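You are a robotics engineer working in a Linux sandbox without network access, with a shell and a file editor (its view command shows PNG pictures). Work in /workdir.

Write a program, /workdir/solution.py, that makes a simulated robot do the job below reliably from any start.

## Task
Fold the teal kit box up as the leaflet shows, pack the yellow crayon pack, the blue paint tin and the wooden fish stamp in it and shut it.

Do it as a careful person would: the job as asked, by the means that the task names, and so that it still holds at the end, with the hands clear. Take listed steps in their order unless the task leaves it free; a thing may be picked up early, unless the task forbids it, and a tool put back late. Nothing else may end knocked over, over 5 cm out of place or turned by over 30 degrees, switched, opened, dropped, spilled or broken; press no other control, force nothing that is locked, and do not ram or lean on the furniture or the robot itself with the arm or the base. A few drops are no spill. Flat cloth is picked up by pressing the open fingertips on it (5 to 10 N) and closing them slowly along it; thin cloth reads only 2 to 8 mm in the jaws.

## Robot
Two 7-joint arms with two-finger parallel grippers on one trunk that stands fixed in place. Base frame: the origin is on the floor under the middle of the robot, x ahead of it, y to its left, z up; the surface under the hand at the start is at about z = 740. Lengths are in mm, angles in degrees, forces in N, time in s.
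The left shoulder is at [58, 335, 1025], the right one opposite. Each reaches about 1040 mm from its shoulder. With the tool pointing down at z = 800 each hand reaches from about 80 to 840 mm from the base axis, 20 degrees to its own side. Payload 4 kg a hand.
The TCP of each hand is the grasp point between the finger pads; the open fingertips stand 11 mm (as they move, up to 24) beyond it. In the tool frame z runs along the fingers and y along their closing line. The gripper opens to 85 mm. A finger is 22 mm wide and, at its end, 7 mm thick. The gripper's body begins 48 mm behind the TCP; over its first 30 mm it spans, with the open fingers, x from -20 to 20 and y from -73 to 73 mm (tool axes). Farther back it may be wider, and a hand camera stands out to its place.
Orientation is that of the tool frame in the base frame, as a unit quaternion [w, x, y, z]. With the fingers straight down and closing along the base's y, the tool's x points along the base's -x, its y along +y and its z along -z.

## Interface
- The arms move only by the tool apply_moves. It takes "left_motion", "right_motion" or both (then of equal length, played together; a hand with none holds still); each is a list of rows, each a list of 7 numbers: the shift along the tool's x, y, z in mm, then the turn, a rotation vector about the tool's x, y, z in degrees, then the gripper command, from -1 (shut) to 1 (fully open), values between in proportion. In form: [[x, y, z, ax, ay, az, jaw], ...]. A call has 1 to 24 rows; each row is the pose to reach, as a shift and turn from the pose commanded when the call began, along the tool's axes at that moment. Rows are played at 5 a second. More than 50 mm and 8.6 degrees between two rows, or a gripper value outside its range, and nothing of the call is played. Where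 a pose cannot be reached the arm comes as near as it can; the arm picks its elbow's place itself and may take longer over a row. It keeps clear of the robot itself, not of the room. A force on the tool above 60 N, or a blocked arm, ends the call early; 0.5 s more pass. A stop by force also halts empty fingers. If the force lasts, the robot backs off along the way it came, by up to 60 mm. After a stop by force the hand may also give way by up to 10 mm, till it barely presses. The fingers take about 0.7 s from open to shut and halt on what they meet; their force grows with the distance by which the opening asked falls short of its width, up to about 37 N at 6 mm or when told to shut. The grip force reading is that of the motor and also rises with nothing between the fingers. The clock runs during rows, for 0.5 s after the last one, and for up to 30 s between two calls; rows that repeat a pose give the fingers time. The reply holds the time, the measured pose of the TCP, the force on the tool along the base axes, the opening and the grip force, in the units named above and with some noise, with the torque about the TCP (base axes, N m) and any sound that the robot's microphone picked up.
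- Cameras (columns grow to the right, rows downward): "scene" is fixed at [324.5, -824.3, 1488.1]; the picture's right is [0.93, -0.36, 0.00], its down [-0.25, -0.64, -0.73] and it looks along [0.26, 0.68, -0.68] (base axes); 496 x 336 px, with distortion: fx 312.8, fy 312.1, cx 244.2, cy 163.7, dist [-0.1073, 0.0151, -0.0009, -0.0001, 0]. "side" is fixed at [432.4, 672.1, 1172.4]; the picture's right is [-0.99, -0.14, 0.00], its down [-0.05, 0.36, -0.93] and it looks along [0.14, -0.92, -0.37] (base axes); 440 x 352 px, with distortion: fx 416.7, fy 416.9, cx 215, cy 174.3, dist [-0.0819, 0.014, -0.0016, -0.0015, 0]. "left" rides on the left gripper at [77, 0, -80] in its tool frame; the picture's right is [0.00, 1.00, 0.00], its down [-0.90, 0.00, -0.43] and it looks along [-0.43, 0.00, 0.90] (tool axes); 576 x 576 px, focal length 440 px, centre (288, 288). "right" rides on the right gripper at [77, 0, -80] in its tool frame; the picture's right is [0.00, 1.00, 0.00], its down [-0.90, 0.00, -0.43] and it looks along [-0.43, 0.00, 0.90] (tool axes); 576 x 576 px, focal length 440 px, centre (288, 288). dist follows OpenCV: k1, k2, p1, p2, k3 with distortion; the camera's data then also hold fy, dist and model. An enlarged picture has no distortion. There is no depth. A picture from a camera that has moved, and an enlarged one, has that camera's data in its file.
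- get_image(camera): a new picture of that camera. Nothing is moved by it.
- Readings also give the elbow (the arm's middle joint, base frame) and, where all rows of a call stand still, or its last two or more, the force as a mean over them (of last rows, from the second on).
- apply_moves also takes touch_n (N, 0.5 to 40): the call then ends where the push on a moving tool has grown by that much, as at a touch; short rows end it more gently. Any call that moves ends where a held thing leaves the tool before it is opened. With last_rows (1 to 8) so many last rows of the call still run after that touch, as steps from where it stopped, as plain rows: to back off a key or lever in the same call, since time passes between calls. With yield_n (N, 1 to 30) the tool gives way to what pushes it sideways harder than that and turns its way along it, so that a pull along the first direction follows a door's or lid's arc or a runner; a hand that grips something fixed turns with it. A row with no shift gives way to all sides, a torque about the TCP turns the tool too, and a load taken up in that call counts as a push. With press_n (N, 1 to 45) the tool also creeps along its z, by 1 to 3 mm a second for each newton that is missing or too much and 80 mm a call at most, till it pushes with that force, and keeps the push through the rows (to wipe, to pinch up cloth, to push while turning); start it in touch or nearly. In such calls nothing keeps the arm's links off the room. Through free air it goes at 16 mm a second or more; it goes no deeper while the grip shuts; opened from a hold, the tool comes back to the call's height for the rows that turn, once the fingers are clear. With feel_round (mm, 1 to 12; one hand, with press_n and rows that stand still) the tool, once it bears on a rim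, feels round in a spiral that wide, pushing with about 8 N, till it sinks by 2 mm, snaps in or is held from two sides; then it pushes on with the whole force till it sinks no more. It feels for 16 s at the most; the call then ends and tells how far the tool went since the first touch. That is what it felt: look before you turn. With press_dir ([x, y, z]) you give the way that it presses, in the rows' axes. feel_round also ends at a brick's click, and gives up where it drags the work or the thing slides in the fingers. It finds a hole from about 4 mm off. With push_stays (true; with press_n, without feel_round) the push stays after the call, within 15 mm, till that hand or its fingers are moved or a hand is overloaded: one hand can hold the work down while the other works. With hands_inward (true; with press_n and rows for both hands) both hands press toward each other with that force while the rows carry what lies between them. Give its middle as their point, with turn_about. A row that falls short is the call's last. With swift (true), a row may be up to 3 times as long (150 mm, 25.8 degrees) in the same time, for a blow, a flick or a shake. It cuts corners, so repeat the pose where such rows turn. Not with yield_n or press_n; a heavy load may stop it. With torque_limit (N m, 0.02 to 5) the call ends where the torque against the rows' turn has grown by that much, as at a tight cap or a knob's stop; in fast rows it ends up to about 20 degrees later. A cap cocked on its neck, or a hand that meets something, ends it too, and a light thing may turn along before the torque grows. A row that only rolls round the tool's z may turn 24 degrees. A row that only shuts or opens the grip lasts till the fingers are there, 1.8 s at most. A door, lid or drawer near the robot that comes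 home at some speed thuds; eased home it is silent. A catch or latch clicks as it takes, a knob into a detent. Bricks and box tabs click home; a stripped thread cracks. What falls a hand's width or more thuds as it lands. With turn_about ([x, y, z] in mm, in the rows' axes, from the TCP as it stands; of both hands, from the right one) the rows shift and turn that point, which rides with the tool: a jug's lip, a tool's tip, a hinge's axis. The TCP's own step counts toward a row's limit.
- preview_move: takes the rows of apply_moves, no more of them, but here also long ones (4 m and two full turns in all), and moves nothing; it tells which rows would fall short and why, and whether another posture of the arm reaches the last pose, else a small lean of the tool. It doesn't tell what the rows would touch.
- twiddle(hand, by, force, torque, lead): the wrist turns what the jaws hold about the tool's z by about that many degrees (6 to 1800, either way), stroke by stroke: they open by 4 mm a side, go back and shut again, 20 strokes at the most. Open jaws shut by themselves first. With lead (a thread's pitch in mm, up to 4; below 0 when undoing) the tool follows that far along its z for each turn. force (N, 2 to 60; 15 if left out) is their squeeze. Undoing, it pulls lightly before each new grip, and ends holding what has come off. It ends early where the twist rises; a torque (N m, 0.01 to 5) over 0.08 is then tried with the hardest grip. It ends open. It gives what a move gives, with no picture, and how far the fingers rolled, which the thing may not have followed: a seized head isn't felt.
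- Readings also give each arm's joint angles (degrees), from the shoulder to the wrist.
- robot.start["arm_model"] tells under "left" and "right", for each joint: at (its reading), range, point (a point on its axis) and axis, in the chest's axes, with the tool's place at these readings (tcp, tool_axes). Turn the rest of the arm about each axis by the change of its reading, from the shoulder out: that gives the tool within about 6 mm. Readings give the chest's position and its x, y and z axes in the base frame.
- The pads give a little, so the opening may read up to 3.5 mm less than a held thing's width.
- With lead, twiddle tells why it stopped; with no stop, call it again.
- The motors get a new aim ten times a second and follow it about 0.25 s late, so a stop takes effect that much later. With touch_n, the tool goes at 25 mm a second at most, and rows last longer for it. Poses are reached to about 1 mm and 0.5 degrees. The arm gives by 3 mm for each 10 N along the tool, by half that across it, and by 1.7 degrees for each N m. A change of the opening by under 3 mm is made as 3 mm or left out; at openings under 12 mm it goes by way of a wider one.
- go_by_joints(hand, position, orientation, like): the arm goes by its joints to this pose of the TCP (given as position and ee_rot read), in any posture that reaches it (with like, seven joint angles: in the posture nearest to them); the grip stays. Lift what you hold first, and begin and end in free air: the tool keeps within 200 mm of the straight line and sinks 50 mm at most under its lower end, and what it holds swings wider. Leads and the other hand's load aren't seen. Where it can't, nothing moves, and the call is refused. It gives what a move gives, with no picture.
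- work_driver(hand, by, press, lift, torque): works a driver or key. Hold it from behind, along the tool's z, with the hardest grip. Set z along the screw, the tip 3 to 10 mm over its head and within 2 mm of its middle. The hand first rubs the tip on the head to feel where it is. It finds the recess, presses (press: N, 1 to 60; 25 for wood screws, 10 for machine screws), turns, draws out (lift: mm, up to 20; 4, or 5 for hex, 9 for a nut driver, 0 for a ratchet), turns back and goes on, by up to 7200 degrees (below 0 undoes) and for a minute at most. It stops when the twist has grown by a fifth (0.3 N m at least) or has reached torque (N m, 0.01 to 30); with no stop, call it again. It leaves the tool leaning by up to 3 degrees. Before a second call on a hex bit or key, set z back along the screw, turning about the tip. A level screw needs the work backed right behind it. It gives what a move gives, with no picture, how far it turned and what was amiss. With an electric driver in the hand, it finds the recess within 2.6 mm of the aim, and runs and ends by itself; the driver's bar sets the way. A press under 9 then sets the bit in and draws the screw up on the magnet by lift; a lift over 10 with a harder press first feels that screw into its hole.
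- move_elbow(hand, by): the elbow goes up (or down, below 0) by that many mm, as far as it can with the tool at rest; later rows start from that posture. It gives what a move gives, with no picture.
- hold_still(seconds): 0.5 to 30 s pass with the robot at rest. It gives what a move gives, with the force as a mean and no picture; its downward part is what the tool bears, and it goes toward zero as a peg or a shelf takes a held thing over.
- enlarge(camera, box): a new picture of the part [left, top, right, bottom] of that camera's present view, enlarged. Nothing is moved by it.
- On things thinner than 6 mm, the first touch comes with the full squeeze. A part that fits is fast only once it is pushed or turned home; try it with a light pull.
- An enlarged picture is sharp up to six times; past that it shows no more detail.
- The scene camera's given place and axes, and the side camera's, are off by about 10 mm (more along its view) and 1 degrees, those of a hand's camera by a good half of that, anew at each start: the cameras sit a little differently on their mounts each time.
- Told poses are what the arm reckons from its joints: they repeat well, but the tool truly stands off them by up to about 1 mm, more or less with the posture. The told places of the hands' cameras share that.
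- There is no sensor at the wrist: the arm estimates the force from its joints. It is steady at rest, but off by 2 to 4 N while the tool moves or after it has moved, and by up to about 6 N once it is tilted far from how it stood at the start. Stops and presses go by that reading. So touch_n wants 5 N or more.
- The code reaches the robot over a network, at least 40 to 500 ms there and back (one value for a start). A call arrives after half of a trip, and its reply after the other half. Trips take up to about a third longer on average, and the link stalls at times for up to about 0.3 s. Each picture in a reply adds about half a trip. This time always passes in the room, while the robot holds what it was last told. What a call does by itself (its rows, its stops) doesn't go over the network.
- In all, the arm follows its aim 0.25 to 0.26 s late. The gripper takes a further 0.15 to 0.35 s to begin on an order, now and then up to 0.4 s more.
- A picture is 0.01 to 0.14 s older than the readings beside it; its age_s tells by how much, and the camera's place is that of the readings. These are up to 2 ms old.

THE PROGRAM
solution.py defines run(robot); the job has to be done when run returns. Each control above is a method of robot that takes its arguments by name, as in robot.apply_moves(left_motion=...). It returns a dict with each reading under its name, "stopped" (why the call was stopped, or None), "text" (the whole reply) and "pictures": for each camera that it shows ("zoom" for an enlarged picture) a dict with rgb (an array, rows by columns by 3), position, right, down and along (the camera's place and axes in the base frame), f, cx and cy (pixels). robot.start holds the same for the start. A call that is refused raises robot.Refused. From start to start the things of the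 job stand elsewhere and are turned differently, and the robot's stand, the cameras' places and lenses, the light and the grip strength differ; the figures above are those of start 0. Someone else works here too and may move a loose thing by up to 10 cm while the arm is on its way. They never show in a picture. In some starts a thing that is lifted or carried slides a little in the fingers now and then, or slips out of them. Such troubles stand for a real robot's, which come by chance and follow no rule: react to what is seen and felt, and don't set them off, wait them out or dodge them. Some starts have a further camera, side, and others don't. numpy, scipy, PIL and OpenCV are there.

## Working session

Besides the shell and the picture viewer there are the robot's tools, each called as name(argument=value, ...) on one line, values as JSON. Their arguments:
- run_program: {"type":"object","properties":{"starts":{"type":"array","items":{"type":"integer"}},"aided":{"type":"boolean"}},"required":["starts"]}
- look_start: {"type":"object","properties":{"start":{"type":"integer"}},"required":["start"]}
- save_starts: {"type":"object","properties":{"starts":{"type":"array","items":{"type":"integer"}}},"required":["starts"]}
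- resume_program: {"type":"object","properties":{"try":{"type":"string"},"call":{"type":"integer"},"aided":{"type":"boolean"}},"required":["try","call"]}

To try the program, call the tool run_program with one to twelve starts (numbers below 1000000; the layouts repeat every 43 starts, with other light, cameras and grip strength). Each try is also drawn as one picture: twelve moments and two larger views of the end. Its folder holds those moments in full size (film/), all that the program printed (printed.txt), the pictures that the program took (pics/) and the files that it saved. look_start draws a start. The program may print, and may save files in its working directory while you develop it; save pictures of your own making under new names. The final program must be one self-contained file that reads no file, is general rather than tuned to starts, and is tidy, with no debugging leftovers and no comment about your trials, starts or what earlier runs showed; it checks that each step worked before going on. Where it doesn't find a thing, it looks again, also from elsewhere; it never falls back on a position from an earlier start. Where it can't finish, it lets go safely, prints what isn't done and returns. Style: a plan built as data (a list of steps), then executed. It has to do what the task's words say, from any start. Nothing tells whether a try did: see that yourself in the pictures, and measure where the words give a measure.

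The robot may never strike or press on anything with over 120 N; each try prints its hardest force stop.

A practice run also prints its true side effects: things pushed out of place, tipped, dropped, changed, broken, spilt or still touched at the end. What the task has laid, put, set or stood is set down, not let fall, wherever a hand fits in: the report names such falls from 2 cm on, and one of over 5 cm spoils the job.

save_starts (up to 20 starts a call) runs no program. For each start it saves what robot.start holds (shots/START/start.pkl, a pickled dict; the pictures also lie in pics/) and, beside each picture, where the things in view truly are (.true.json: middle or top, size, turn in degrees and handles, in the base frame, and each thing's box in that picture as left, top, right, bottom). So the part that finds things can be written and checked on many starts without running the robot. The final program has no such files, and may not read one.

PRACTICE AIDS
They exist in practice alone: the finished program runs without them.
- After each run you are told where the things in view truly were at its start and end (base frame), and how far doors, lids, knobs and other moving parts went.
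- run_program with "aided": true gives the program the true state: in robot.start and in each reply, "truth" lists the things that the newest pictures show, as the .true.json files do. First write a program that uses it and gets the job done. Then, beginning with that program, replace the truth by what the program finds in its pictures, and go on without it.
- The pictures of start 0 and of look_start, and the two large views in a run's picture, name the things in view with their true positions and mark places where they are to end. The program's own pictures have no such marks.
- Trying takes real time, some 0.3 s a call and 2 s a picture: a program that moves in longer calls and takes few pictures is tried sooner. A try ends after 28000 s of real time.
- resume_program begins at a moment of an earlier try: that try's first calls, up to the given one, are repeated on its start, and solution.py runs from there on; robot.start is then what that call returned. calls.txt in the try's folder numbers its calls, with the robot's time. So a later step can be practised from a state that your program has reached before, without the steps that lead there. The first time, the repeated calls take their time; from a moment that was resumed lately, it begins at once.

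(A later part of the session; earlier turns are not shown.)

View /workdir/dev/m.png

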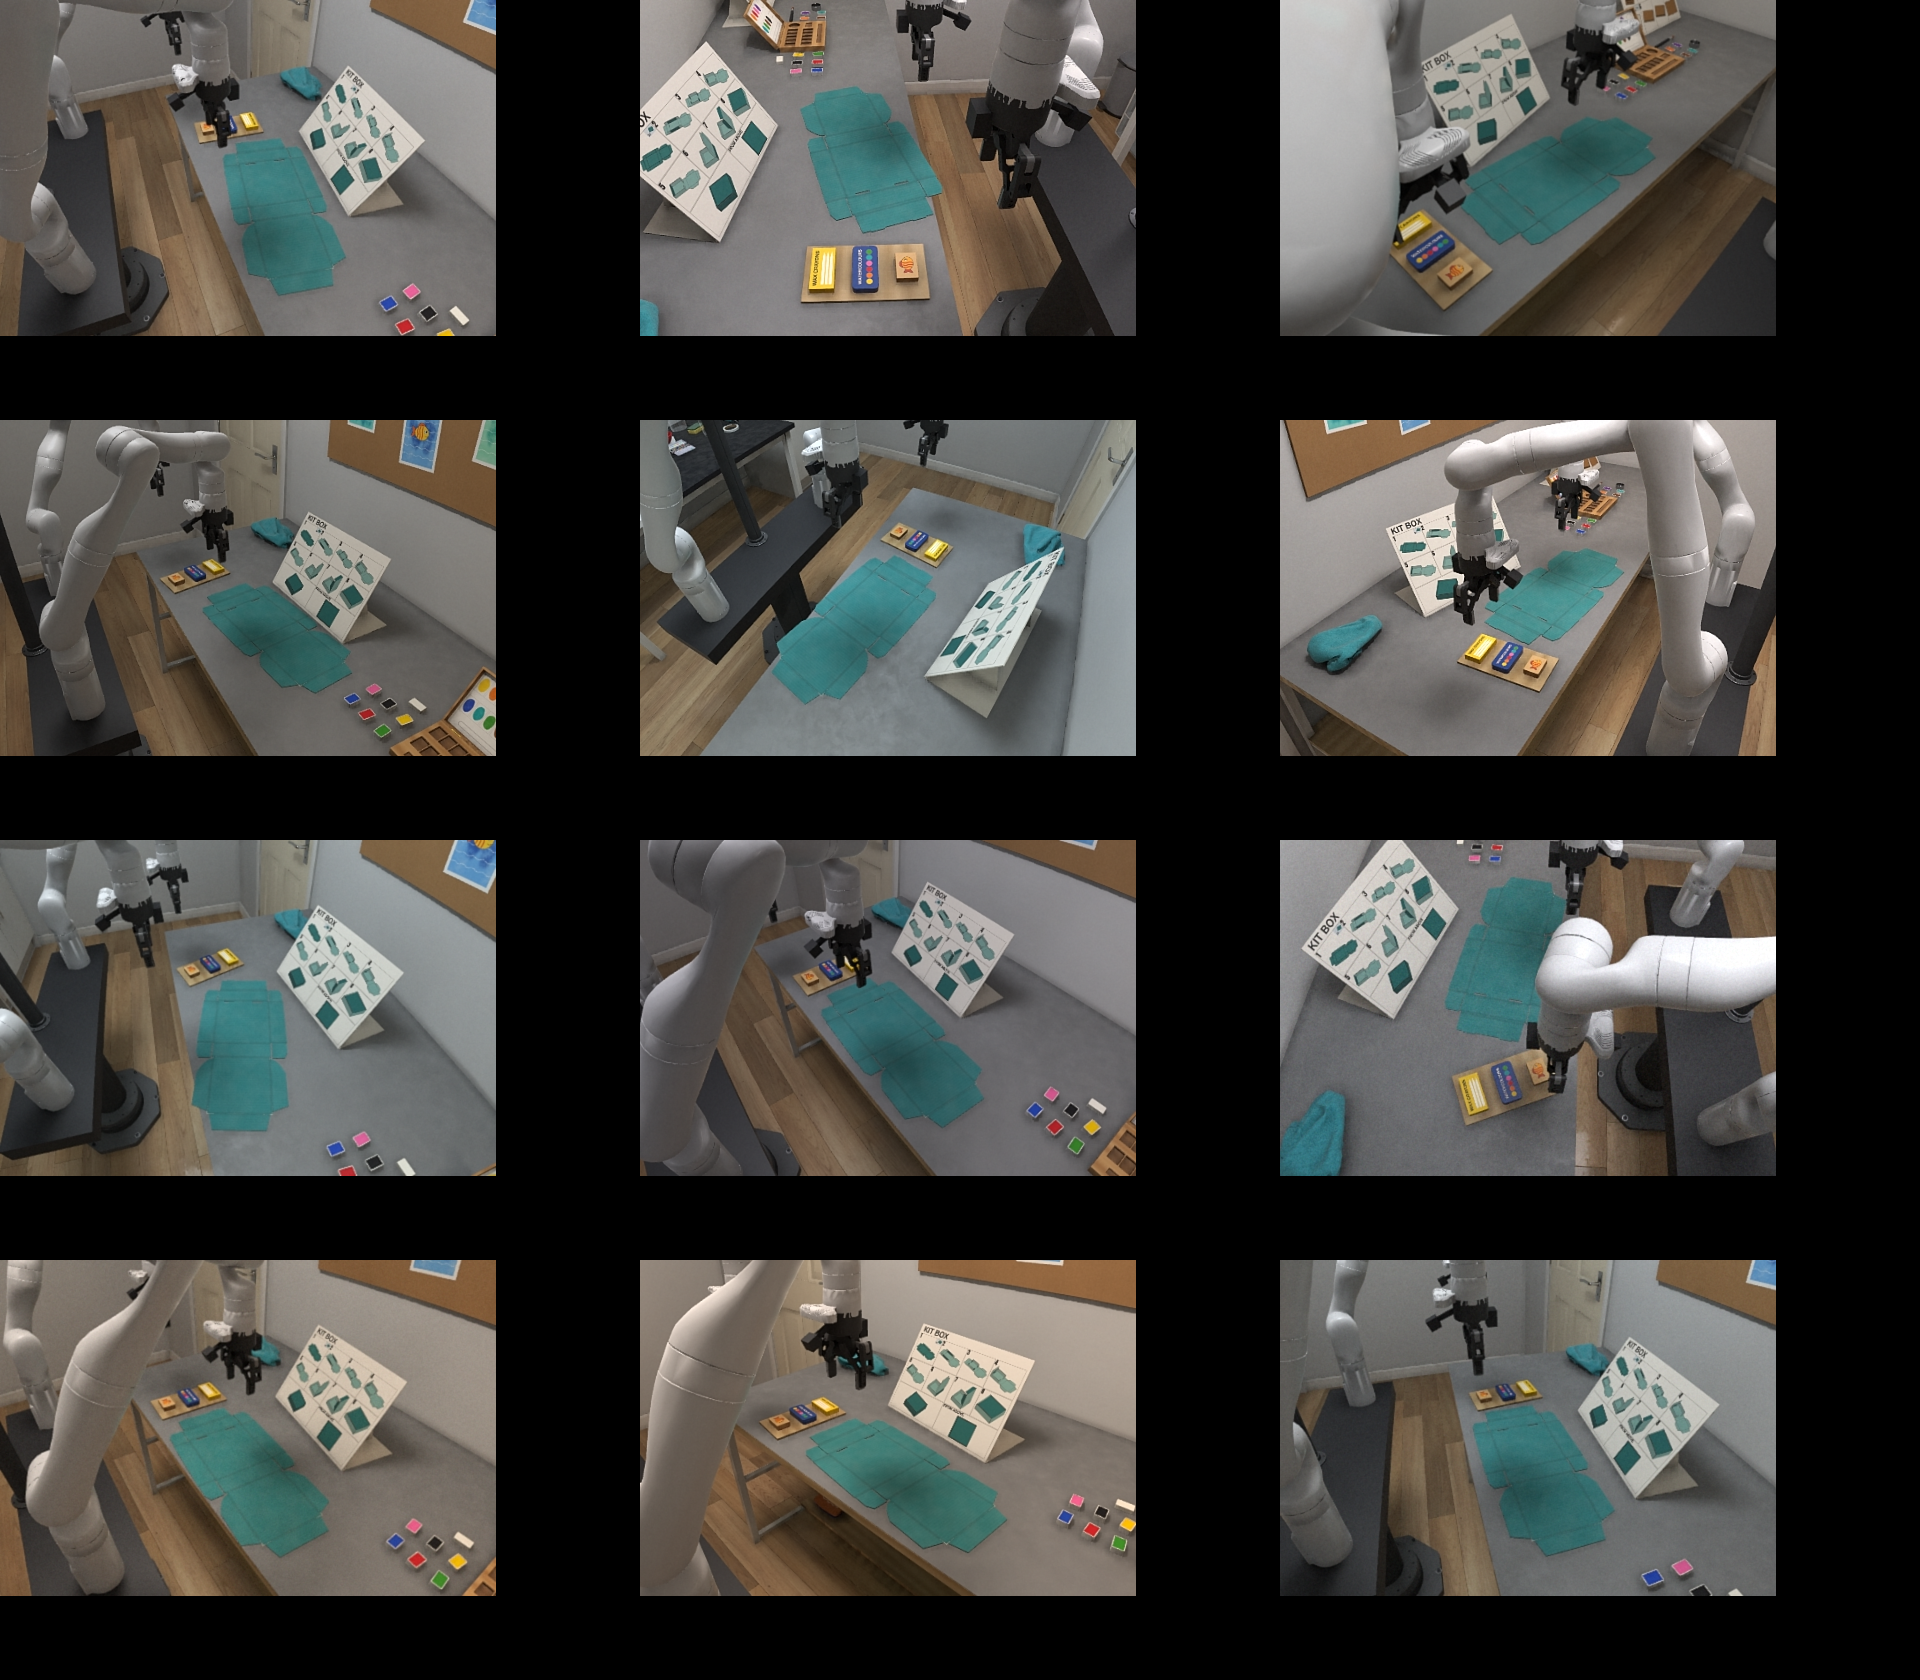

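```bash
cd /workdir; cat > dev/summ.py <<'E'
import json,pickle,glob,os
names=set()
for s in range(43):
    if not os.path.exists(f'shots/{s}'): continue
    th={}
    for f in glob.glob(f'shots/{s}/pics/*.true.json'):
        for t in json.load(open(f))['things']: th[t['name']]=t
    st=pickle.load(open(f'shots/{s}/start.pkl','rb'))
    b=th['teal kit box']; g=th.get('blue paint tin',{})
    print(s,b['centre'][:2],b['yaw'],'| tin',g.get('centre'),g.get('yaw'),'|', len(st['pictures']), [round(v) for v in st['left_position']],[round(v) for v in st['right_position']])
    new=set(th)-names
    if s>0:
        for n in new: print('    ',th[n])
    names|=set(th)
print(names)
E
python3 dev/summ.py
```

```text
0 [666.0, -200.0] 168.0 | tin [632.0, 120.0, 757.0] -96.0 | 4 [491, 236, 1052] [478, -258, 1039]
1 [589.0, -253.0] -166.0 | tin [621.0, 70.0, 757.0] -93.0 | 4 [438, 140, 1078] [479, -256, 1028]
     {'name': 'teal kit box left front ear', 'centre': [674.0, -106.0, 741.0], 'handles': [[658.0, -86.0, 741.0]], 'moves': 'turns', 'axis': [0.97, 0.24, 0.0], 'pivot': [681.0, -134.0, 741.0], 'now': -0.0, 'shut_open': [90.0, 0.0], 'box': [53, 341, 106, 382]}
     {'name': 'teal kit box inner wall', 'centre': [545.0, -76.0, 741.0], 'handles': [[540.0, -59.0, 741.0]], 'moves': 'turns', 'axis': [0.97, 0.24, 0.0], 'pivot': [551.0, -102.0, 741.0], 'now': -0.0, 'shut_open': [90.0, 0.0], 'box': [23, 178, 141, 337]}
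2 [601.0, -99.0] 176.0 | tin [610.0, 240.0, 757.0] -88.0 | 4 [454, 299, 1045] [524, -145, 1027]
3 [655.0, -176.0] -173.0 | tin [559.0, 177.0, 757.0] -81.0 | 4 [471, 271, 1090] [513, -179, 1027]
4 [514.0, -53.0] 168.0 | tin [522.0, 261.0, 757.0] -99.0 | 4 [483, 400, 1028] [454, -75, 1095]
5 [561.0, -47.0] 172.0 | tin [520.0, 258.0, 757.0] -86.0 | 4 [492, 388, 1028] [528, -126, 1005]
     {'name': 'teal kit box left lid wing', 'centre': [634.0, -305.0, 741.0], 'handles': [[649.0, -319.0, 741.0]], 'moves': 'turns', 'axis': [-0.14, -0.99, 0.0], 'pivot': [614.0, -298.0, 741.0], 'now': 0.0, 'shut_open': [90.0, 0.0]}
6 [652.0, -202.0] 162.0 | tin [608.0, 120.0, 757.0] -74.0 | 4 [517, 167, 1012] [414, -201, 1075]
7 [625.0, -147.0] 177.0 | tin [621.0, 161.0, 757.0] -91.0 | 4 [477, 260, 995] [509, -191, 1020]
8 [614.0, -76.0] 172.0 | tin [575.0, 258.0, 757.0] -66.0 | 4 [470, 272, 1003] [454, -72, 1070]
9 [503.0, -133.0] 176.0 | tin [518.0, 175.0, 757.0] -93.0 | 4 [483, 250, 1035] [514, -177, 995]
10 [631.0, -148.0] 174.0 | tin [620.0, 172.0, 757.0] -97.0 | 4 [501, 212, 1018] [515, -174, 1026]
11 [579.0, -87.0] -179.0 | tin [585.0, 213.0, 757.0] -84.0 | 4 [487, 240, 1063] [440, -133, 1051]
12 [511.0, -103.0] 177.0 | tin [504.0, 230.0, 757.0] -92.0 | 4 [472, 270, 1086] [429, -165, 1067]
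13 [559.0, -250.0] -167.0 | tin [540.0, 65.0, 757.0] -73.0 | 4 [443, 126, 1087] [482, -252, 1021]
14 [548.0, -165.0] 174.0 | tin [561.0, 165.0, 757.0] -94.0 | 4 [404, 219, 1100] [500, -214, 1044]
15 [583.0, -42.0] -174.0 | tin [682.0, 273.0, 757.0] -76.0 | 4 [403, 220, 1101] [444, -114, 1038]
16 [613.0, -187.0] -171.0 | tin [527.0, 183.0, 757.0] -98.0 | 4 [496, 221, 1053] [418, -191, 1094]
17 [530.0, -95.0] -168.0 | tin [526.0, 225.0, 757.0] -86.0 | 4 [464, 284, 1024] [448, -103, 1065]
18 [636.0, -200.0] -179.0 | tin [578.0, 103.0, 757.0] -79.0 | 4 [429, 166, 1078] [483, -248, 1015]
19 [487.0, -127.0] 180.0 | tin [538.0, 173.0, 757.0] -88.0 | 4 [497, 218, 1037] [494, -227, 1053]
20 [644.0, -91.0] -180.0 | tin [644.0, 226.0, 757.0] -90.0 | 4 [499, 216, 1045] [515, -174, 1030]
21 [617.0, -91.0] 175.0 | tin [608.0, 242.0, 757.0] -89.0 | 4 [490, 390, 1015] [532, -113, 1001]
22 [602.0, -109.0] 148.0 | tin [596.0, 217.0, 757.0] -82.0 | 4 [466, 281, 1037] [437, -144, 1050]
     {'name': 'teal kit box lid flap', 'centre': [412.0, -408.0, 741.0], 'handles': [[404.0, -421.0, 741.0]], 'moves': 'turns', 'axis': [-0.85, 0.53, 0.0], 'pivot': [424.0, -390.0, 741.0], 'now': 0.0, 'shut_open': [90.0, 0.0]}
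23 [552.0, -100.0] 173.0 | tin [534.0, 201.0, 757.0] -93.0 | 4 [468, 276, 1037] [423, -180, 1098]
24 [643.0, -196.0] -165.0 | tin [634.0, 124.0, 757.0] -88.0 | 4 [494, 225, 1019] [488, -241, 1044]
25 [529.0, -185.0] 168.0 | tin [571.0, 178.0, 757.0] -86.0 | 4 [438, 138, 1050] [487, -240, 1016]
26 [570.0, -91.0] -176.0 | tin [536.0, 208.0, 757.0] -98.0 | 4 [516, 356, 1033] [446, -113, 1086]
27 [536.0, -148.0] 164.0 | tin [527.0, 196.0, 757.0] -120.0 | 4 [414, 200, 1098] [513, -178, 1004]
28 [536.0, -150.0] -175.0 | tin [628.0, 191.0, 757.0] -91.0 | 4 [481, 252, 1036] [441, -128, 1090]
29 [551.0, -184.0] -179.0 | tin [546.0, 112.0, 757.0] -77.0 | 4 [445, 115, 1042] [502, -209, 1018]
30 [555.0, -52.0] 171.0 | tin [555.0, 258.0, 757.0] -90.0 | 4 [466, 410, 1102] [453, -80, 1079]
31 [583.0, -92.0] -168.0 | tin [567.0, 223.0, 757.0] -85.0 | 4 [465, 281, 1062] [434, -151, 1080]
32 [584.0, -42.0] 178.0 | tin [509.0, 257.0, 757.0] -91.0 | 4 [441, 316, 1045] [373, -47, 1097]
33 [521.0, -269.0] 161.0 | tin [532.0, 64.0, 757.0] -91.0 | 4 [448, 102, 1090] [450, -305, 1067]
34 [560.0, -131.0] 176.0 | tin [556.0, 179.0, 757.0] -85.0 | 4 [525, 274, 1033] [528, -126, 1011]
35 [572.0, -186.0] -179.0 | tin [626.0, 129.0, 757.0] -89.0 | 4 [483, 247, 1071] [490, -234, 1038]
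36 [588.0, -91.0] -179.0 | tin [693.0, 239.0, 757.0] -88.0 | 4 [481, 254, 1063] [447, -109, 1053]
37 [645.0, -107.0] 174.0 | tin [677.0, 270.0, 757.0] -83.0 | 4 [476, 263, 1077] [444, -119, 1078]
38 [492.0, -101.0] -164.0 | tin [514.0, 231.0, 757.0] -98.0 | 4 [507, 415, 1056] [374, -42, 1045]
39 [630.0, -89.0] 172.0 | tin [606.0, 223.0, 757.0] -77.0 | 4 [499, 215, 1001] [431, -160, 1089]
40 [524.0, -39.0] -175.0 | tin [562.0, 267.0, 757.0] -89.0 | 4 [486, 358, 1058] [372, -53, 1036]
41 [566.0, -88.0] -179.0 | tin [561.0, 221.0, 757.0] -85.0 | 4 [457, 294, 1058] [513, -178, 1041]
42 [536.0, -144.0] -173.0 | tin [581.0, 184.0, 757.0] -87.0 | 4 [406, 215, 1089] [501, -211, 1040]
{'teal kit box front wall', 'teal kit box right front ear', 'teal kit box inside', 'teal kit box lid', 'teal kit box back wall', 'wooden fish stamp', 'teal kit box left back ear', 'teal kit box right side', 'teal kit box left front ear', 'teal kit box left lid wing', 'goods board', 'blue paint tin', 'teal kit box right lid wing', 'teal kit box', 'teal kit box inner wall', 'teal kit box wall top', 'teal kit box right back ear', 'yellow crayon pack', 'teal kit box lid flap', 'teal kit box left side'}
```

```bash
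cd /workdir; cat > dev/lib.py <<'E'
import math
import numpy as np
import cv2
from scipy.spatial.transform import Rotation as Rot, Slerp

def quat_R(q):
    return Rot.from_quat([q[1], q[2], q[3], q[0]]).as_matrix()
def unit(v):
    v=np.asarray(v,float); return v/np.linalg.norm(v)
def tool_R(z, x):
    z=unit(z); x=np.asarray(x,float); x=unit(x-z*(x@z)); return np.column_stack([x,np.cross(z,x),z])

class Arms:
    def __init__(s, robot):
        s.r=robot; s.last=robot.start
        s.p={h:np.array(robot.start[h+'_position'],float) for h in ('left','right')}
        s.R={h:quat_R(robot.start[h+'_ee_rot']) for h in ('left','right')}
        s.j={h:robot.start[h+'_finger_gap']/85*2-1 for h in ('left','right')}
        s.j={h:min(1,v) for h,v in s.j.items()}
    def sync(s,h):
        s.p[h]=np.array(s.last[h+'_position'],float); s.R[h]=quat_R(s.last[h+'_ee_rot'])
    def path(s,h,way,step=40,turn=7.5):
        out=[]; p,R,j=s.p[h],s.R[h],s.j[h]
        for w in way:
            p2=p if w[0] is None else np.asarray(w[0],float); R2=R if w[1] is None else w[1]; j2=j if len(w)<3 or w[2] is None else w[2]
            rv=Rot.from_matrix(R.T@R2).as_rotvec()
            n=max(1,math.ceil(np.linalg.norm(p2-p)/step),math.ceil(np.degrees(np.linalg.norm(rv))/turn))
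            for i in range(1,n+1):
                out.append((p+(p2-p)*i/n,R@Rot.from_rotvec(rv*i/n).as_matrix(),j2))
            p,R,j=p2,R2,j2
        return out
    def play(s,paths,**kw):
        n=max(len(v) for v in paths.values())
        paths={h:v+[v[-1]]*(n-len(v)) for h,v in paths.items()}
        for a in range(0,n,24):
            args={}
            for h,v in paths.items():
                args[h+'_motion']=[[*map(float,s.R[h].T@(p-s.p[h])),*map(float,Rot.from_matrix(s.R[h].T@R).as_rotvec(degrees=True)),float(j)] for p,R,j in v[a:a+24]]
            s.last=s.r.apply_moves(**args,**kw)
            for h,v in paths.items():
                s.p[h],s.R[h],s.j[h]=v[a:a+24][-1]
            if s.last['stopped']:
                print('STOP',s.last['stopped'])
                for h in paths: s.sync(h)
                break
        return s.last
    def go(s,h,p=None,R=None,j=None,step=40,**kw):
        return s.play({h:s.path(h,[(p,R,j)],step)},**kw)
    def rep(s,tag=''):
        l=s.last
        print(tag,'t',l['t'],*[f"{h[0]} p{l[h+'_position']} e{np.round(np.array(l[h+'_position'])-s.p[h],1)} F{l[h+'_force']} gap{l[h+'_finger_gap']}" for h in ('left','right')],l.get('sound'))
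E
cat > dev/e1.py <<'E'
def run(robot):
    import os; print(os.getcwd(), os.listdir('.'), os.path.exists('/workdir/dev'))
    A=Arms(robot)
    # leaflet
    R=tool_R([0.95,0,-0.3],[0,0,1])
    Rd=tool_R([0.2,0,-1],[-1,0,0])
    r=A.go('right',[560,-230,1000],tool_R([0.43,0,-0.9],[-1,0,0])); print(r['text']); print(list(r['pictures']), list(r))
    robot.get_image(camera='right')
    r=A.go('right',[660,-230,1040],tool_R([0.6,0,-0.8],[-1,0,0])); A.rep()
    robot.get_image(camera='right')
    robot.enlarge(camera='right',box=[0,0,288,288])
    r=A.go('right',[560,-200,1000],tool_R([-0.43,0,-0.9],[-1,0,0])); A.rep()
    robot.get_image(camera='right')
E
cat dev/lib.py dev/e1.py > solution.py
```

```text
(no output)
```

run_program(starts=[0], aided=true)

```text
start 0: the program ran to its end; ended at 9 s after 7 calls; force stops 0; side effects: none; picture: runs/004_start0/film.png
truly, at the start (base frame, mm): teal kit box middle [666.0, -200.0, 741.0], turned 168.0 degrees; yellow crayon pack middle [717.0, 111.0, 757.0], turned -96.0 degrees; teal kit box inside top [666.0, -202.0, 743.0], turned 168.0 degrees; blue paint tin middle [632.0, 120.0, 757.0], turned -96.0 degrees; wooden fish stamp middle [550.0, 129.0, 758.0], turned -96.0 degrees; teal kit box right back ear middle [525.0, -296.0, 741.0], turned to 0.0 degrees (shut 90.0, open 0.0); teal kit box right side middle [551.0, -176.0, 741.0], turned to 0.0 degrees (shut 90.0, open 0.0); teal kit box right lid wing middle [510.0, -417.0, 741.0], turned to 0.0 degrees (shut 90.0, open 0.0); teal kit box back wall middle [641.0, -321.0, 741.0], turned to -0.0 degrees (shut 90.0, open 0.0); goods board middle [632.0, 120.0, 744.0], turned -96.0 degrees; teal kit box right front ear middle [576.0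, -56.0, 741.0], turned to -0.0 degrees (shut 90.0, open 0.0); teal kit box lid middle [616.0, -436.0, 741.0], turned to 0.0 degrees (shut 90.0, open 0.0); teal kit box front wall middle [692.0, -80.0, 741.0], turned to -0.0 degrees (shut 90.0, open 0.0); teal kit box left back ear middle [756.0, -345.0, 741.0], turned to 0.0 degrees (shut 90.0, open 0.0); teal kit box wall top middle [698.0, -51.0, 741.0], turned to -0.0 degrees (shut 90.0, open 0.0); teal kit box left side middle [782.0, -225.0, 741.0], turned to 0.0 degrees (shut 90.0, open 0.0)
truly, at the end (base frame, mm): teal kit box middle [666.0, -200.0, 741.0], turned 168.0 degrees; yellow crayon pack middle [717.0, 111.0, 757.0], turned -96.0 degrees; teal kit box inside top [666.0, -202.0, 743.0], turned 168.0 degrees; blue paint tin middle [632.0, 120.0, 757.0], turned -96.0 degrees; wooden fish stamp middle [550.0, 129.0, 758.0], turned -96.0 degrees; teal kit box right side middle [551.0, -176.0, 741.0], turned to 0.0 degrees (shut 90.0, open 0.0); teal kit box right back ear middle [525.0, -296.0, 741.0], turned to 0.0 degrees (shut 90.0, open 0.0); teal kit box right front ear middle [576.0, -56.0, 741.0], turned to -0.0 degrees (shut 90.0, open 0.0); teal kit box back wall middle [641.0, -321.0, 741.0], turned to -0.0 degrees (shut 90.0, open 0.0); teal kit box front wall middle [692.0, -80.0, 741.0], turned to -0.0 degrees (shut 90.0, open 0.0); teal kit box wall top middle [698.0, -51.0, 741.0], turned to -0.0 degrees (shut 90.0, open 0.0); teal kit box right lid wing middle [510.0, -417.0, 741.0], turned to 0.0 degrees (shut 90.0, open 0.0); teal kit box left side middle [782.0, -225.0, 741.0], turned to 0.0 degrees (shut 90.0, open 0.0); teal kit box inner wall middle [704.0, -22.0, 741.0], turned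 to -0.0 degrees (shut 90.0, open 0.0); teal kit box lid middle [616.0, -436.0, 741.0], turned to 0.0 degrees (shut 90.0, open 0.0); teal kit box left back ear middle [756.0, -345.0, 741.0], turned to 0.0 degrees (shut 90.0, open 0.0)
truly, parts that move: teal kit box right back ear turns from 90 (shut) to 0 (open) degrees: 0 at the start, 0 to 0 on the way, 0 at the end; teal kit box right side turns from 90 (shut) to 0 (open) degrees: 0 at the start, 0 to 0 on the way, 0 at the end; teal kit box right lid wing turns from 90 (shut) to 0 (open) degrees: 0 at the start, 0 to 0 on the way, 0 at the end; teal kit box back wall turns from 90 (shut) to 0 (open) degrees: -0 at the start, -0 to -0 on the way, -0 at the end; teal kit box right front ear turns from 90 (shut) to 0 (open) degrees: -0 at the start, -0 to -0 on the way, -0 at the end; teal kit box lid turns from 90 (shut) to 0 (open) degrees: 0 at the start, 0 to 0 on the way, 0 at the end; teal kit box front wall turns from 90 (shut) to 0 (open) degrees: -0 at the start, -0 to -0 on the way, -0 at the end; teal kit box left back ear turns from 90 (shut) to 0 (open) degrees: 0 at the start, 0 to 0 on the way, 0 at the end
/workdir/runs/004_start0 ['.link', 'solution.py', 'printed.txt', 'pics'] True
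t: 1.6
left_position: [490.5, 235.5, 1052.5]
left_ee_rot: [0.0, -0.002, 1.0, 0.0]
left_force: [0.0, 0.1, 0.1]
left_wrist_torque: [0.0, 0.0, 0.01]
left_finger_gap: 85.1
left_finger_force: 0.0
left_joint angles: [-27.5, 32.8, -68.5, 81.6, 30.4, 85.8, 140.0]
left_elbow: [253.0, 440.9, 1382.2]
right_position: [559.9, -230.1, 1000.3]
right_ee_rot: [0.221, -0.001, 0.975, -0.001]
right_force: [1.5, -1.7, 4.0]
right_wrist_torque: [0.22, 0.24, 0.14]
right_finger_gap: 85.1
right_finger_force: 0.1
right_joint angles: [-22.0, 21.6, -49.8, 103.3, 38.7, 43.9, 133.8]
right_elbow: [197.0, -394.1, 1417.9]
right joints allow a turn about the tool's z of: [360.0, -60.0]
chest position: [-0.2, -0.1, 1024.9]
chest axes: [[1.0, 0.0, 0.0001], [0.0, 1.0, 0.0], [-0.0001, 0.0, 1.0]]
[] ['stopped', 'text', 't', 'left_position', 'left_ee_rot', 'left_force', 'left_wrist_torque', 'left_finger_gap', 'left_finger_force', 'left_joint angles', 'left_elbow', 'right_position', 'right_ee_rot', 'right_force', 'right_wrist_torque', 'right_finger_gap', 'right_finger_force', 'right_joint angles', 'right_elbow', "right joints allow a turn about the tool's z of", 'chest position', 'chest axes', 'truth', 'pictures']
 t 3.8 l p[490.6, 235.5, 1052.4] e[0. 0. 0.] F[0.6, -0.4, 0.0] gap85.1 r p[660.3, -229.8, 1040.2] e[0.3 0.2 0.2] F[3.0, -2.3, 2.5] gap85.1 None
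 t 8.0 l p[490.4, 235.6, 1052.5] e[-0.2  0.1  0.1] F[-0.8, -1.5, 0.7] gap85.1 r p[559.6, -200.4, 1001.3] e[-0.4 -0.4  1.3] F[0.3, 1.7, 3.4] gap85.1 None
```

```bash
cd /workdir; ls -la runs/004_start0 runs/004_start0/*/; cat runs/004_start0/calls.txt
```

```text
runs/004_start0:
total 936
drwxr-xr-x 4 agent agent   4096 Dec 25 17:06 .
drwxr-xr-x 3 agent agent   4096 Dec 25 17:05 ..
-rw-r--r-- 1 agent agent    130 Jan  1  1970 calls.txt
drwxr-xr-x 2 agent agent   4096 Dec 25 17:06 film
-rw-r--r-- 1 agent agent 928890 Jan  1  1970 film.png
drwxr-xr-x 2 agent agent   4096 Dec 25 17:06 pics
-rw-r--r-- 1 agent agent   1567 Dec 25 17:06 printed.txt
-rw-r--r-- 1 agent agent   3079 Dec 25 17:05 solution.py

runs/004_start0/film/:
total 2684
drwxr-xr-x 2 agent agent   4096 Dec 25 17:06 .
drwxr-xr-x 4 agent agent   4096 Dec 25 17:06 ..
-rw-r--r-- 1 agent agent 228560 Jan  1  1970 00_0s.png
-rw-r--r-- 1 agent agent 228560 Jan  1  1970 01_0s.png
-rw-r--r-- 1 agent agent 228560 Jan  1  1970 02_0s.png
-rw-r--r-- 1 agent agent 218807 Jan  1  1970 03_8s.png
-rw-r--r-- 1 agent agent 218807 Jan  1  1970 04_8s.png
-rw-r--r-- 1 agent agent 218807 Jan  1  1970 05_8s.png
-rw-r--r-- 1 agent agent 218807 Jan  1  1970 06_8s.png
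-rw-r--r-- 1 agent agent 218807 Jan  1  1970 07_8s.png
-rw-r--r-- 1 agent agent 218807 Jan  1  1970 08_8s.png
-rw-r--r-- 1 agent agent 241494 Jan  1  1970 09_9s.png
-rw-r--r-- 1 agent agent 241494 Jan  1  1970 10_9s.png
-rw-r--r-- 1 agent agent 241494 Jan  1  1970 11_9s.png

runs/004_start0/pics/:
total 2940
drwxr-xr-x 2 agent agent   4096 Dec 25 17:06 .
drwxr-xr-x 4 agent agent   4096 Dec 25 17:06 ..
-rw-r--r-- 1 agent agent    193 Jan  1  1970 000_left.json
-rw-r--r-- 1 agent agent 425698 Jan  1  1970 000_left.png
-rw-r--r-- 1 agent agent    193 Jan  1  1970 000_right.json
-rw-r--r-- 1 agent agent 408474 Jan  1  1970 000_right.png
-rw-r--r-- 1 agent agent    277 Jan  1  1970 000_scene.json
-rw-r--r-- 1 agent agent 231422 Jan  1  1970 000_scene.png
-rw-r--r-- 1 agent agent    274 Jan  1  1970 000_side.json
-rw-r--r-- 1 agent agent 246506 Jan  1  1970 000_side.png
-rw-r--r-- 1 agent agent    192 Jan  1  1970 002_right.json
-rw-r--r-- 1 agent agent 419564 Jan  1  1970 002_right.png
-rw-r--r-- 1 agent agent    195 Jan  1  1970 004_right.json
-rw-r--r-- 1 agent agent 421344 Jan  1  1970 004_right.png
-rw-r--r-- 1 agent agent    194 Jan  1  1970 005_zoom.json
-rw-r--r-- 1 agent agent 404079 Jan  1  1970 005_zoom.png
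-rw-r--r-- 1 agent agent    190 Jan  1  1970 008_right.json
-rw-r--r-- 1 agent agent 397385 Jan  1  1970 008_right.png
1 1.6 s apply_moves
2 2.0 s get_image
3 3.8 s apply_moves
4 4.3 s get_image
5 5.0 s enlarge
6 8.0 s apply_moves
7 8.5 s get_image
```

View /workdir/runs/004_start0/pics/004_right.png

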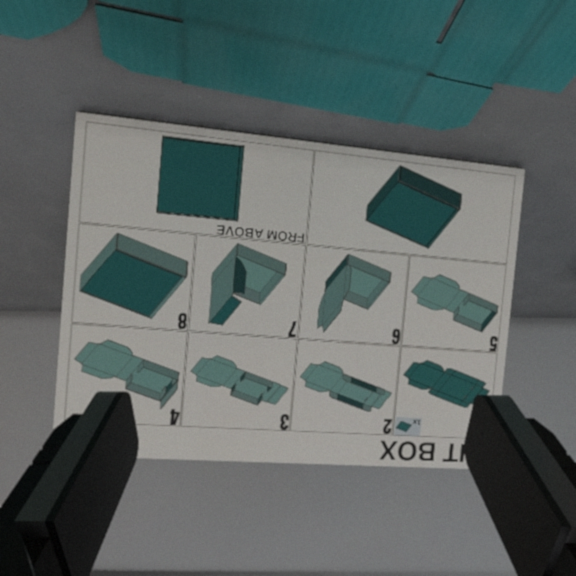

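View /workdir/runs/004_start0/film.png

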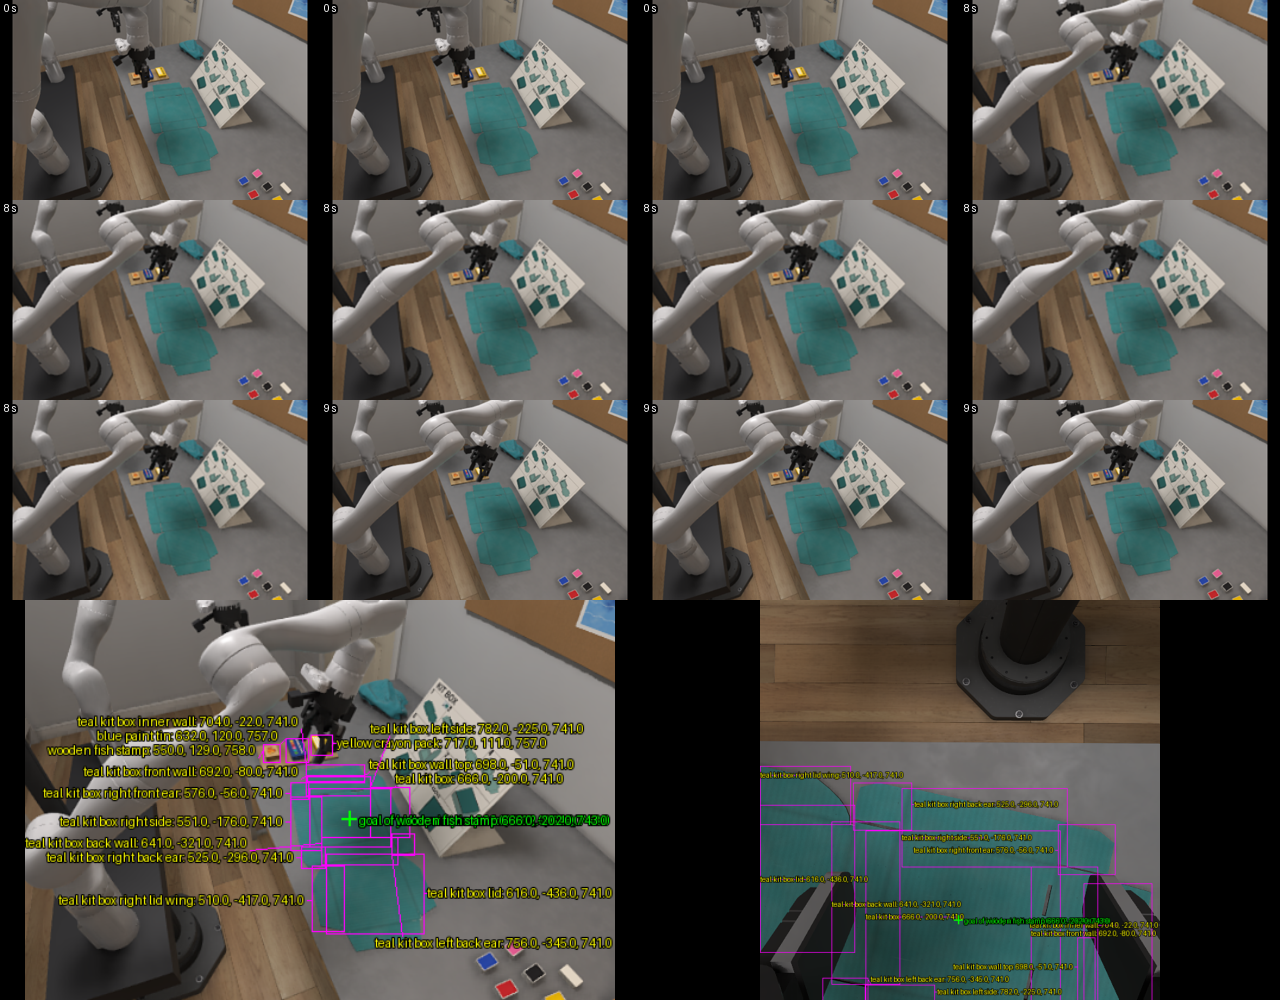

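```bash
cd /workdir; cat > dev/e1.py <<'E'
def run(robot):
    A=Arms(robot)
    r=A.go('right',[660,-230,1040],tool_R([0.6,0,-0.8],[-1,0,0])); A.rep()
    for b in ([395,330,515,450],[288,325,408,445],[180,320,300,440],[68,315,188,435],[395,240,515,360],[295,235,415,355],[188,225,308,345],[72,215,192,335],[140,120,260,240],[355,145,475,265]):
        robot.enlarge(camera='right',box=b)
    c=np.array([666,-200,741.]); a=np.radians(168); u=np.array([np.cos(a),np.sin(a),0]); v=np.array([-np.sin(a),np.cos(a),0])
    up=np.array([0,0,1.])
    R=tool_R(-0.43*u-0.9026*up,u)
    for vv in (-130,40,230):
        cam=c+vv*v+np.array([0,0,330])+u*30
        A.go('right',cam-R@np.array([77,0,-80]),R); A.rep()
        robot.get_image(camera='right')
    A.go('right',[500,-300,1000],tool_R([0,0,-1],[-1,0,0]))
    A.go('left',[480,250,900],tool_R([0,0,-1],[-1,0,0]),j=-1)
    robot.get_image(camera='side')
    A.go('left',None,tool_R([0,0,-1],[0,1,0]),j=-1)
    robot.get_image(camera='side')
E
cat dev/lib.py dev/e1.py > solution.py
```

```text
(no output)
```

run_program(starts=[0])

```text
start 0: the program ran to its end; ended at 28 s after 22 calls; force stops 0; side effects: none; picture: runs/005_start0/film.png
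truly, at the start (base frame, mm): teal kit box middle [666.0, -200.0, 741.0], turned 168.0 degrees; yellow crayon pack middle [717.0, 111.0, 757.0], turned -96.0 degrees; teal kit box inside top [666.0, -202.0, 743.0], turned 168.0 degrees; blue paint tin middle [632.0, 120.0, 757.0], turned -96.0 degrees; wooden fish stamp middle [550.0, 129.0, 758.0], turned -96.0 degrees; teal kit box right back ear middle [525.0, -296.0, 741.0], turned to 0.0 degrees (shut 90.0, open 0.0); teal kit box right side middle [551.0, -176.0, 741.0], turned to 0.0 degrees (shut 90.0, open 0.0); teal kit box right lid wing middle [510.0, -417.0, 741.0], turned to 0.0 degrees (shut 90.0, open 0.0); teal kit box back wall middle [641.0, -321.0, 741.0], turned to -0.0 degrees (shut 90.0, open 0.0); goods board middle [632.0, 120.0, 744.0], turned -96.0 degrees; teal kit box right front ear middle [576.0, -56.0, 741.0], turned to -0.0 degrees (shut 90.0, open 0.0); teal kit box lid middle [616.0, -436.0, 741.0], turned to 0.0 degrees (shut 90.0, open 0.0); teal kit box front wall middle [692.0, -80.0, 741.0], turned to -0.0 degrees (shut 90.0, open 0.0); teal kit box left back ear middle [756.0, -345.0, 741.0], turned to 0.0 degrees (shut 90.0, open 0.0); teal kit box wall top middle [698.0, -51.0, 741.0], turned to -0.0 degrees (shut 90.0, open 0.0); teal kit box left side middle [782.0, -225.0, 741.0], turned to 0.0 degrees (shut 90.0, open 0.0)
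truly, at the end (base frame, mm): teal kit box middle [666.0, -200.0, 741.0], turned 168.0 degrees; yellow crayon pack middle [717.0, 111.0, 757.0], turned -96.0 degrees; teal kit box inside top [666.0, -202.0, 743.0], turned 168.0 degrees; blue paint tin middle [632.0, 120.0, 757.0], turned -96.0 degrees; wooden fish stamp middle [550.0, 129.0, 758.0], turned -96.0 degrees; goods board middle [632.0, 120.0, 744.0], turned -96.0 degrees; teal kit box right back ear middle [525.0, -296.0, 741.0], turned to 0.0 degrees (shut 90.0, open 0.0); teal kit box right lid wing middle [510.0, -417.0, 741.0], turned to 0.0 degrees (shut 90.0, open 0.0); teal kit box right side middle [551.0, -176.0, 741.0], turned to 0.0 degrees (shut 90.0, open 0.0); teal kit box back wall middle [641.0, -321.0, 741.0], turned to -0.0 degrees (shut 90.0, open 0.0); teal kit box lid middle [616.0, -436.0, 741.0], turned to 0.0 degrees (shut 90.0, open 0.0); teal kit box right front ear middle [576.0, -56.0, 741.0], turned to -0.0 degrees (shut 90.0, open 0.0); teal kit box left back ear middle [756.0, -345.0, 741.0], turned to 0.0 degrees (shut 90.0, open 0.0); teal kit box lid flap middle [593.0, -547.0, 741.0], turned to 0.0 degrees (shut 90.0, open 0.0); teal kit box left lid wing middle [721.0, -462.0, 741.0], turned to 0.0 degrees (shut 90.0, open 0.0); teal kit box inner wall middle [704.0, -22.0, 741.0], turned to -0.0 degrees (shut 90.0, open 0.0)
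truly, parts that move: teal kit box right back ear turns from 90 (shut) to 0 (open) degrees: 0 at the start, 0 to 0 on the way, 0 at the end; teal kit box right side turns from 90 (shut) to 0 (open) degrees: 0 at the start, 0 to 0 on the way, 0 at the end; teal kit box right lid wing turns from 90 (shut) to 0 (open) degrees: 0 at the start, 0 to 0 on the way, 0 at the end; teal kit box back wall turns from 90 (shut) to 0 (open) degrees: -0 at the start, -0 to -0 on the way, -0 at the end; teal kit box right front ear turns from 90 (shut) to 0 (open) degrees: -0 at the start, -0 to -0 on the way, -0 at the end; teal kit box lid turns from 90 (shut) to 0 (open) degrees: 0 at the start, 0 to 0 on the way, 0 at the end; teal kit box front wall turns from 90 (shut) to 0 (open) degrees: -0 at the start, -0 to -0 on the way, -0 at the end; teal kit box left back ear turns from 90 (shut) to 0 (open) degrees: 0 at the start, 0 to 0 on the way, 0 at the end
 t 1.9 l p[490.5, 235.5, 1052.5] e[-0.1  0.   0.1] F[-0.1, -0.1, 0.0] gap85.1 r p[659.6, -230.3, 1039.6] e[-0.4 -0.3 -0.4] F[-0.2, -3.4, 2.6] gap85.1 None
 t 11.2 l p[490.5, 235.6, 1052.4] e[-0.1  0.1  0. ] F[0.7, -0.4, 0.3] gap85.1 r p[764.8, -88.2, 1031.3] e[-0.5  0.  -0.6] F[-2.6, 0.0, 2.1] gap85.1 None
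 t 14.6 l p[490.6, 235.3, 1052.4] e[ 0.  -0.2  0. ] F[0.7, 0.3, 0.6] gap85.1 r p[730.2, -254.7, 1031.7] e[ 0.2 -0.2 -0.2] F[0.1, -1.0, 1.3] gap85.1 None
 t 17.4 l p[490.9, 235.0, 1052.6] e[ 0.3 -0.5  0.2] F[0.7, 0.5, 0.2] gap85.1 r p[690.7, -440.8, 1031.3] e[ 0.2 -0.5 -0.6] F[1.5, -1.7, 0.7] gap85.1 None
```

```bash
cd /workdir; ls runs/*/pics
```

```text
runs/004_start0/pics:
000_left.json
000_left.png
000_right.json
000_right.png
000_scene.json
000_scene.png
000_side.json
000_side.png
002_right.json
002_right.png
004_right.json
004_right.png
005_zoom.json
005_zoom.png
008_right.json
008_right.png

runs/005_start0/pics:
000_left.json
000_left.png
000_right.json
000_right.png
000_scene.json
000_scene.png
000_side.json
000_side.png
002_zoom.json
002_zoom.png
003_zoom.json
003_zoom.png
004_zoom.json
004_zoom.png
005_zoom.json
005_zoom.png
006_zoom.json
006_zoom.png
008_zoom.json
008_zoom.png
009_zoom.json
009_zoom.png
010_zoom.json
010_zoom.png
011_zoom.json
011_zoom.png
012_zoom.json
012_zoom.png
015_right.json
015_right.png
017_right.json
017_right.png
020_right.json
020_right.png
024_side.json
024_side.png
026_side.json
026_side.png
```

```bash
cd /workdir; cat > dev/mont.py <<'E'
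import sys,glob
from PIL import Image, ImageDraw
# usage: mont.py out cols size files...
out,cols,size=sys.argv[1],int(sys.argv[2]),int(sys.argv[3]); fs=sys.argv[4:]
rot=False
if fs[0]=='-r': rot=True; fs=fs[1:]
ims=[Image.open(f).convert('RGB') for f in fs]
ims=[i.resize((size,int(size*i.height/i.width)),Image.LANCZOS) for i in ims]
if rot: ims=[i.rotate(180) for i in ims]
h=max(i.height for i in ims)
W=Image.new('RGB',(size*cols,h*((len(ims)+cols-1)//cols)))
for k,(i,f) in enumerate(zip(ims,fs)):
    ImageDraw.Draw(i).text((3,3),f.split('/')[-1],fill=(255,255,0))
    W.paste(i,(size*(k%cols),h*(k//cols)))
W.save(out)
E
python3 dev/mont.py dev/m.png 4 450 -r runs/005_start0/pics/*zoom.png; python3 dev/mont.py dev/m2.png 3 576 runs/005_start0/pics/0{15,17,20}_right.png runs/005_start0/pics/02?_side.png
```

```text
(no output)
```

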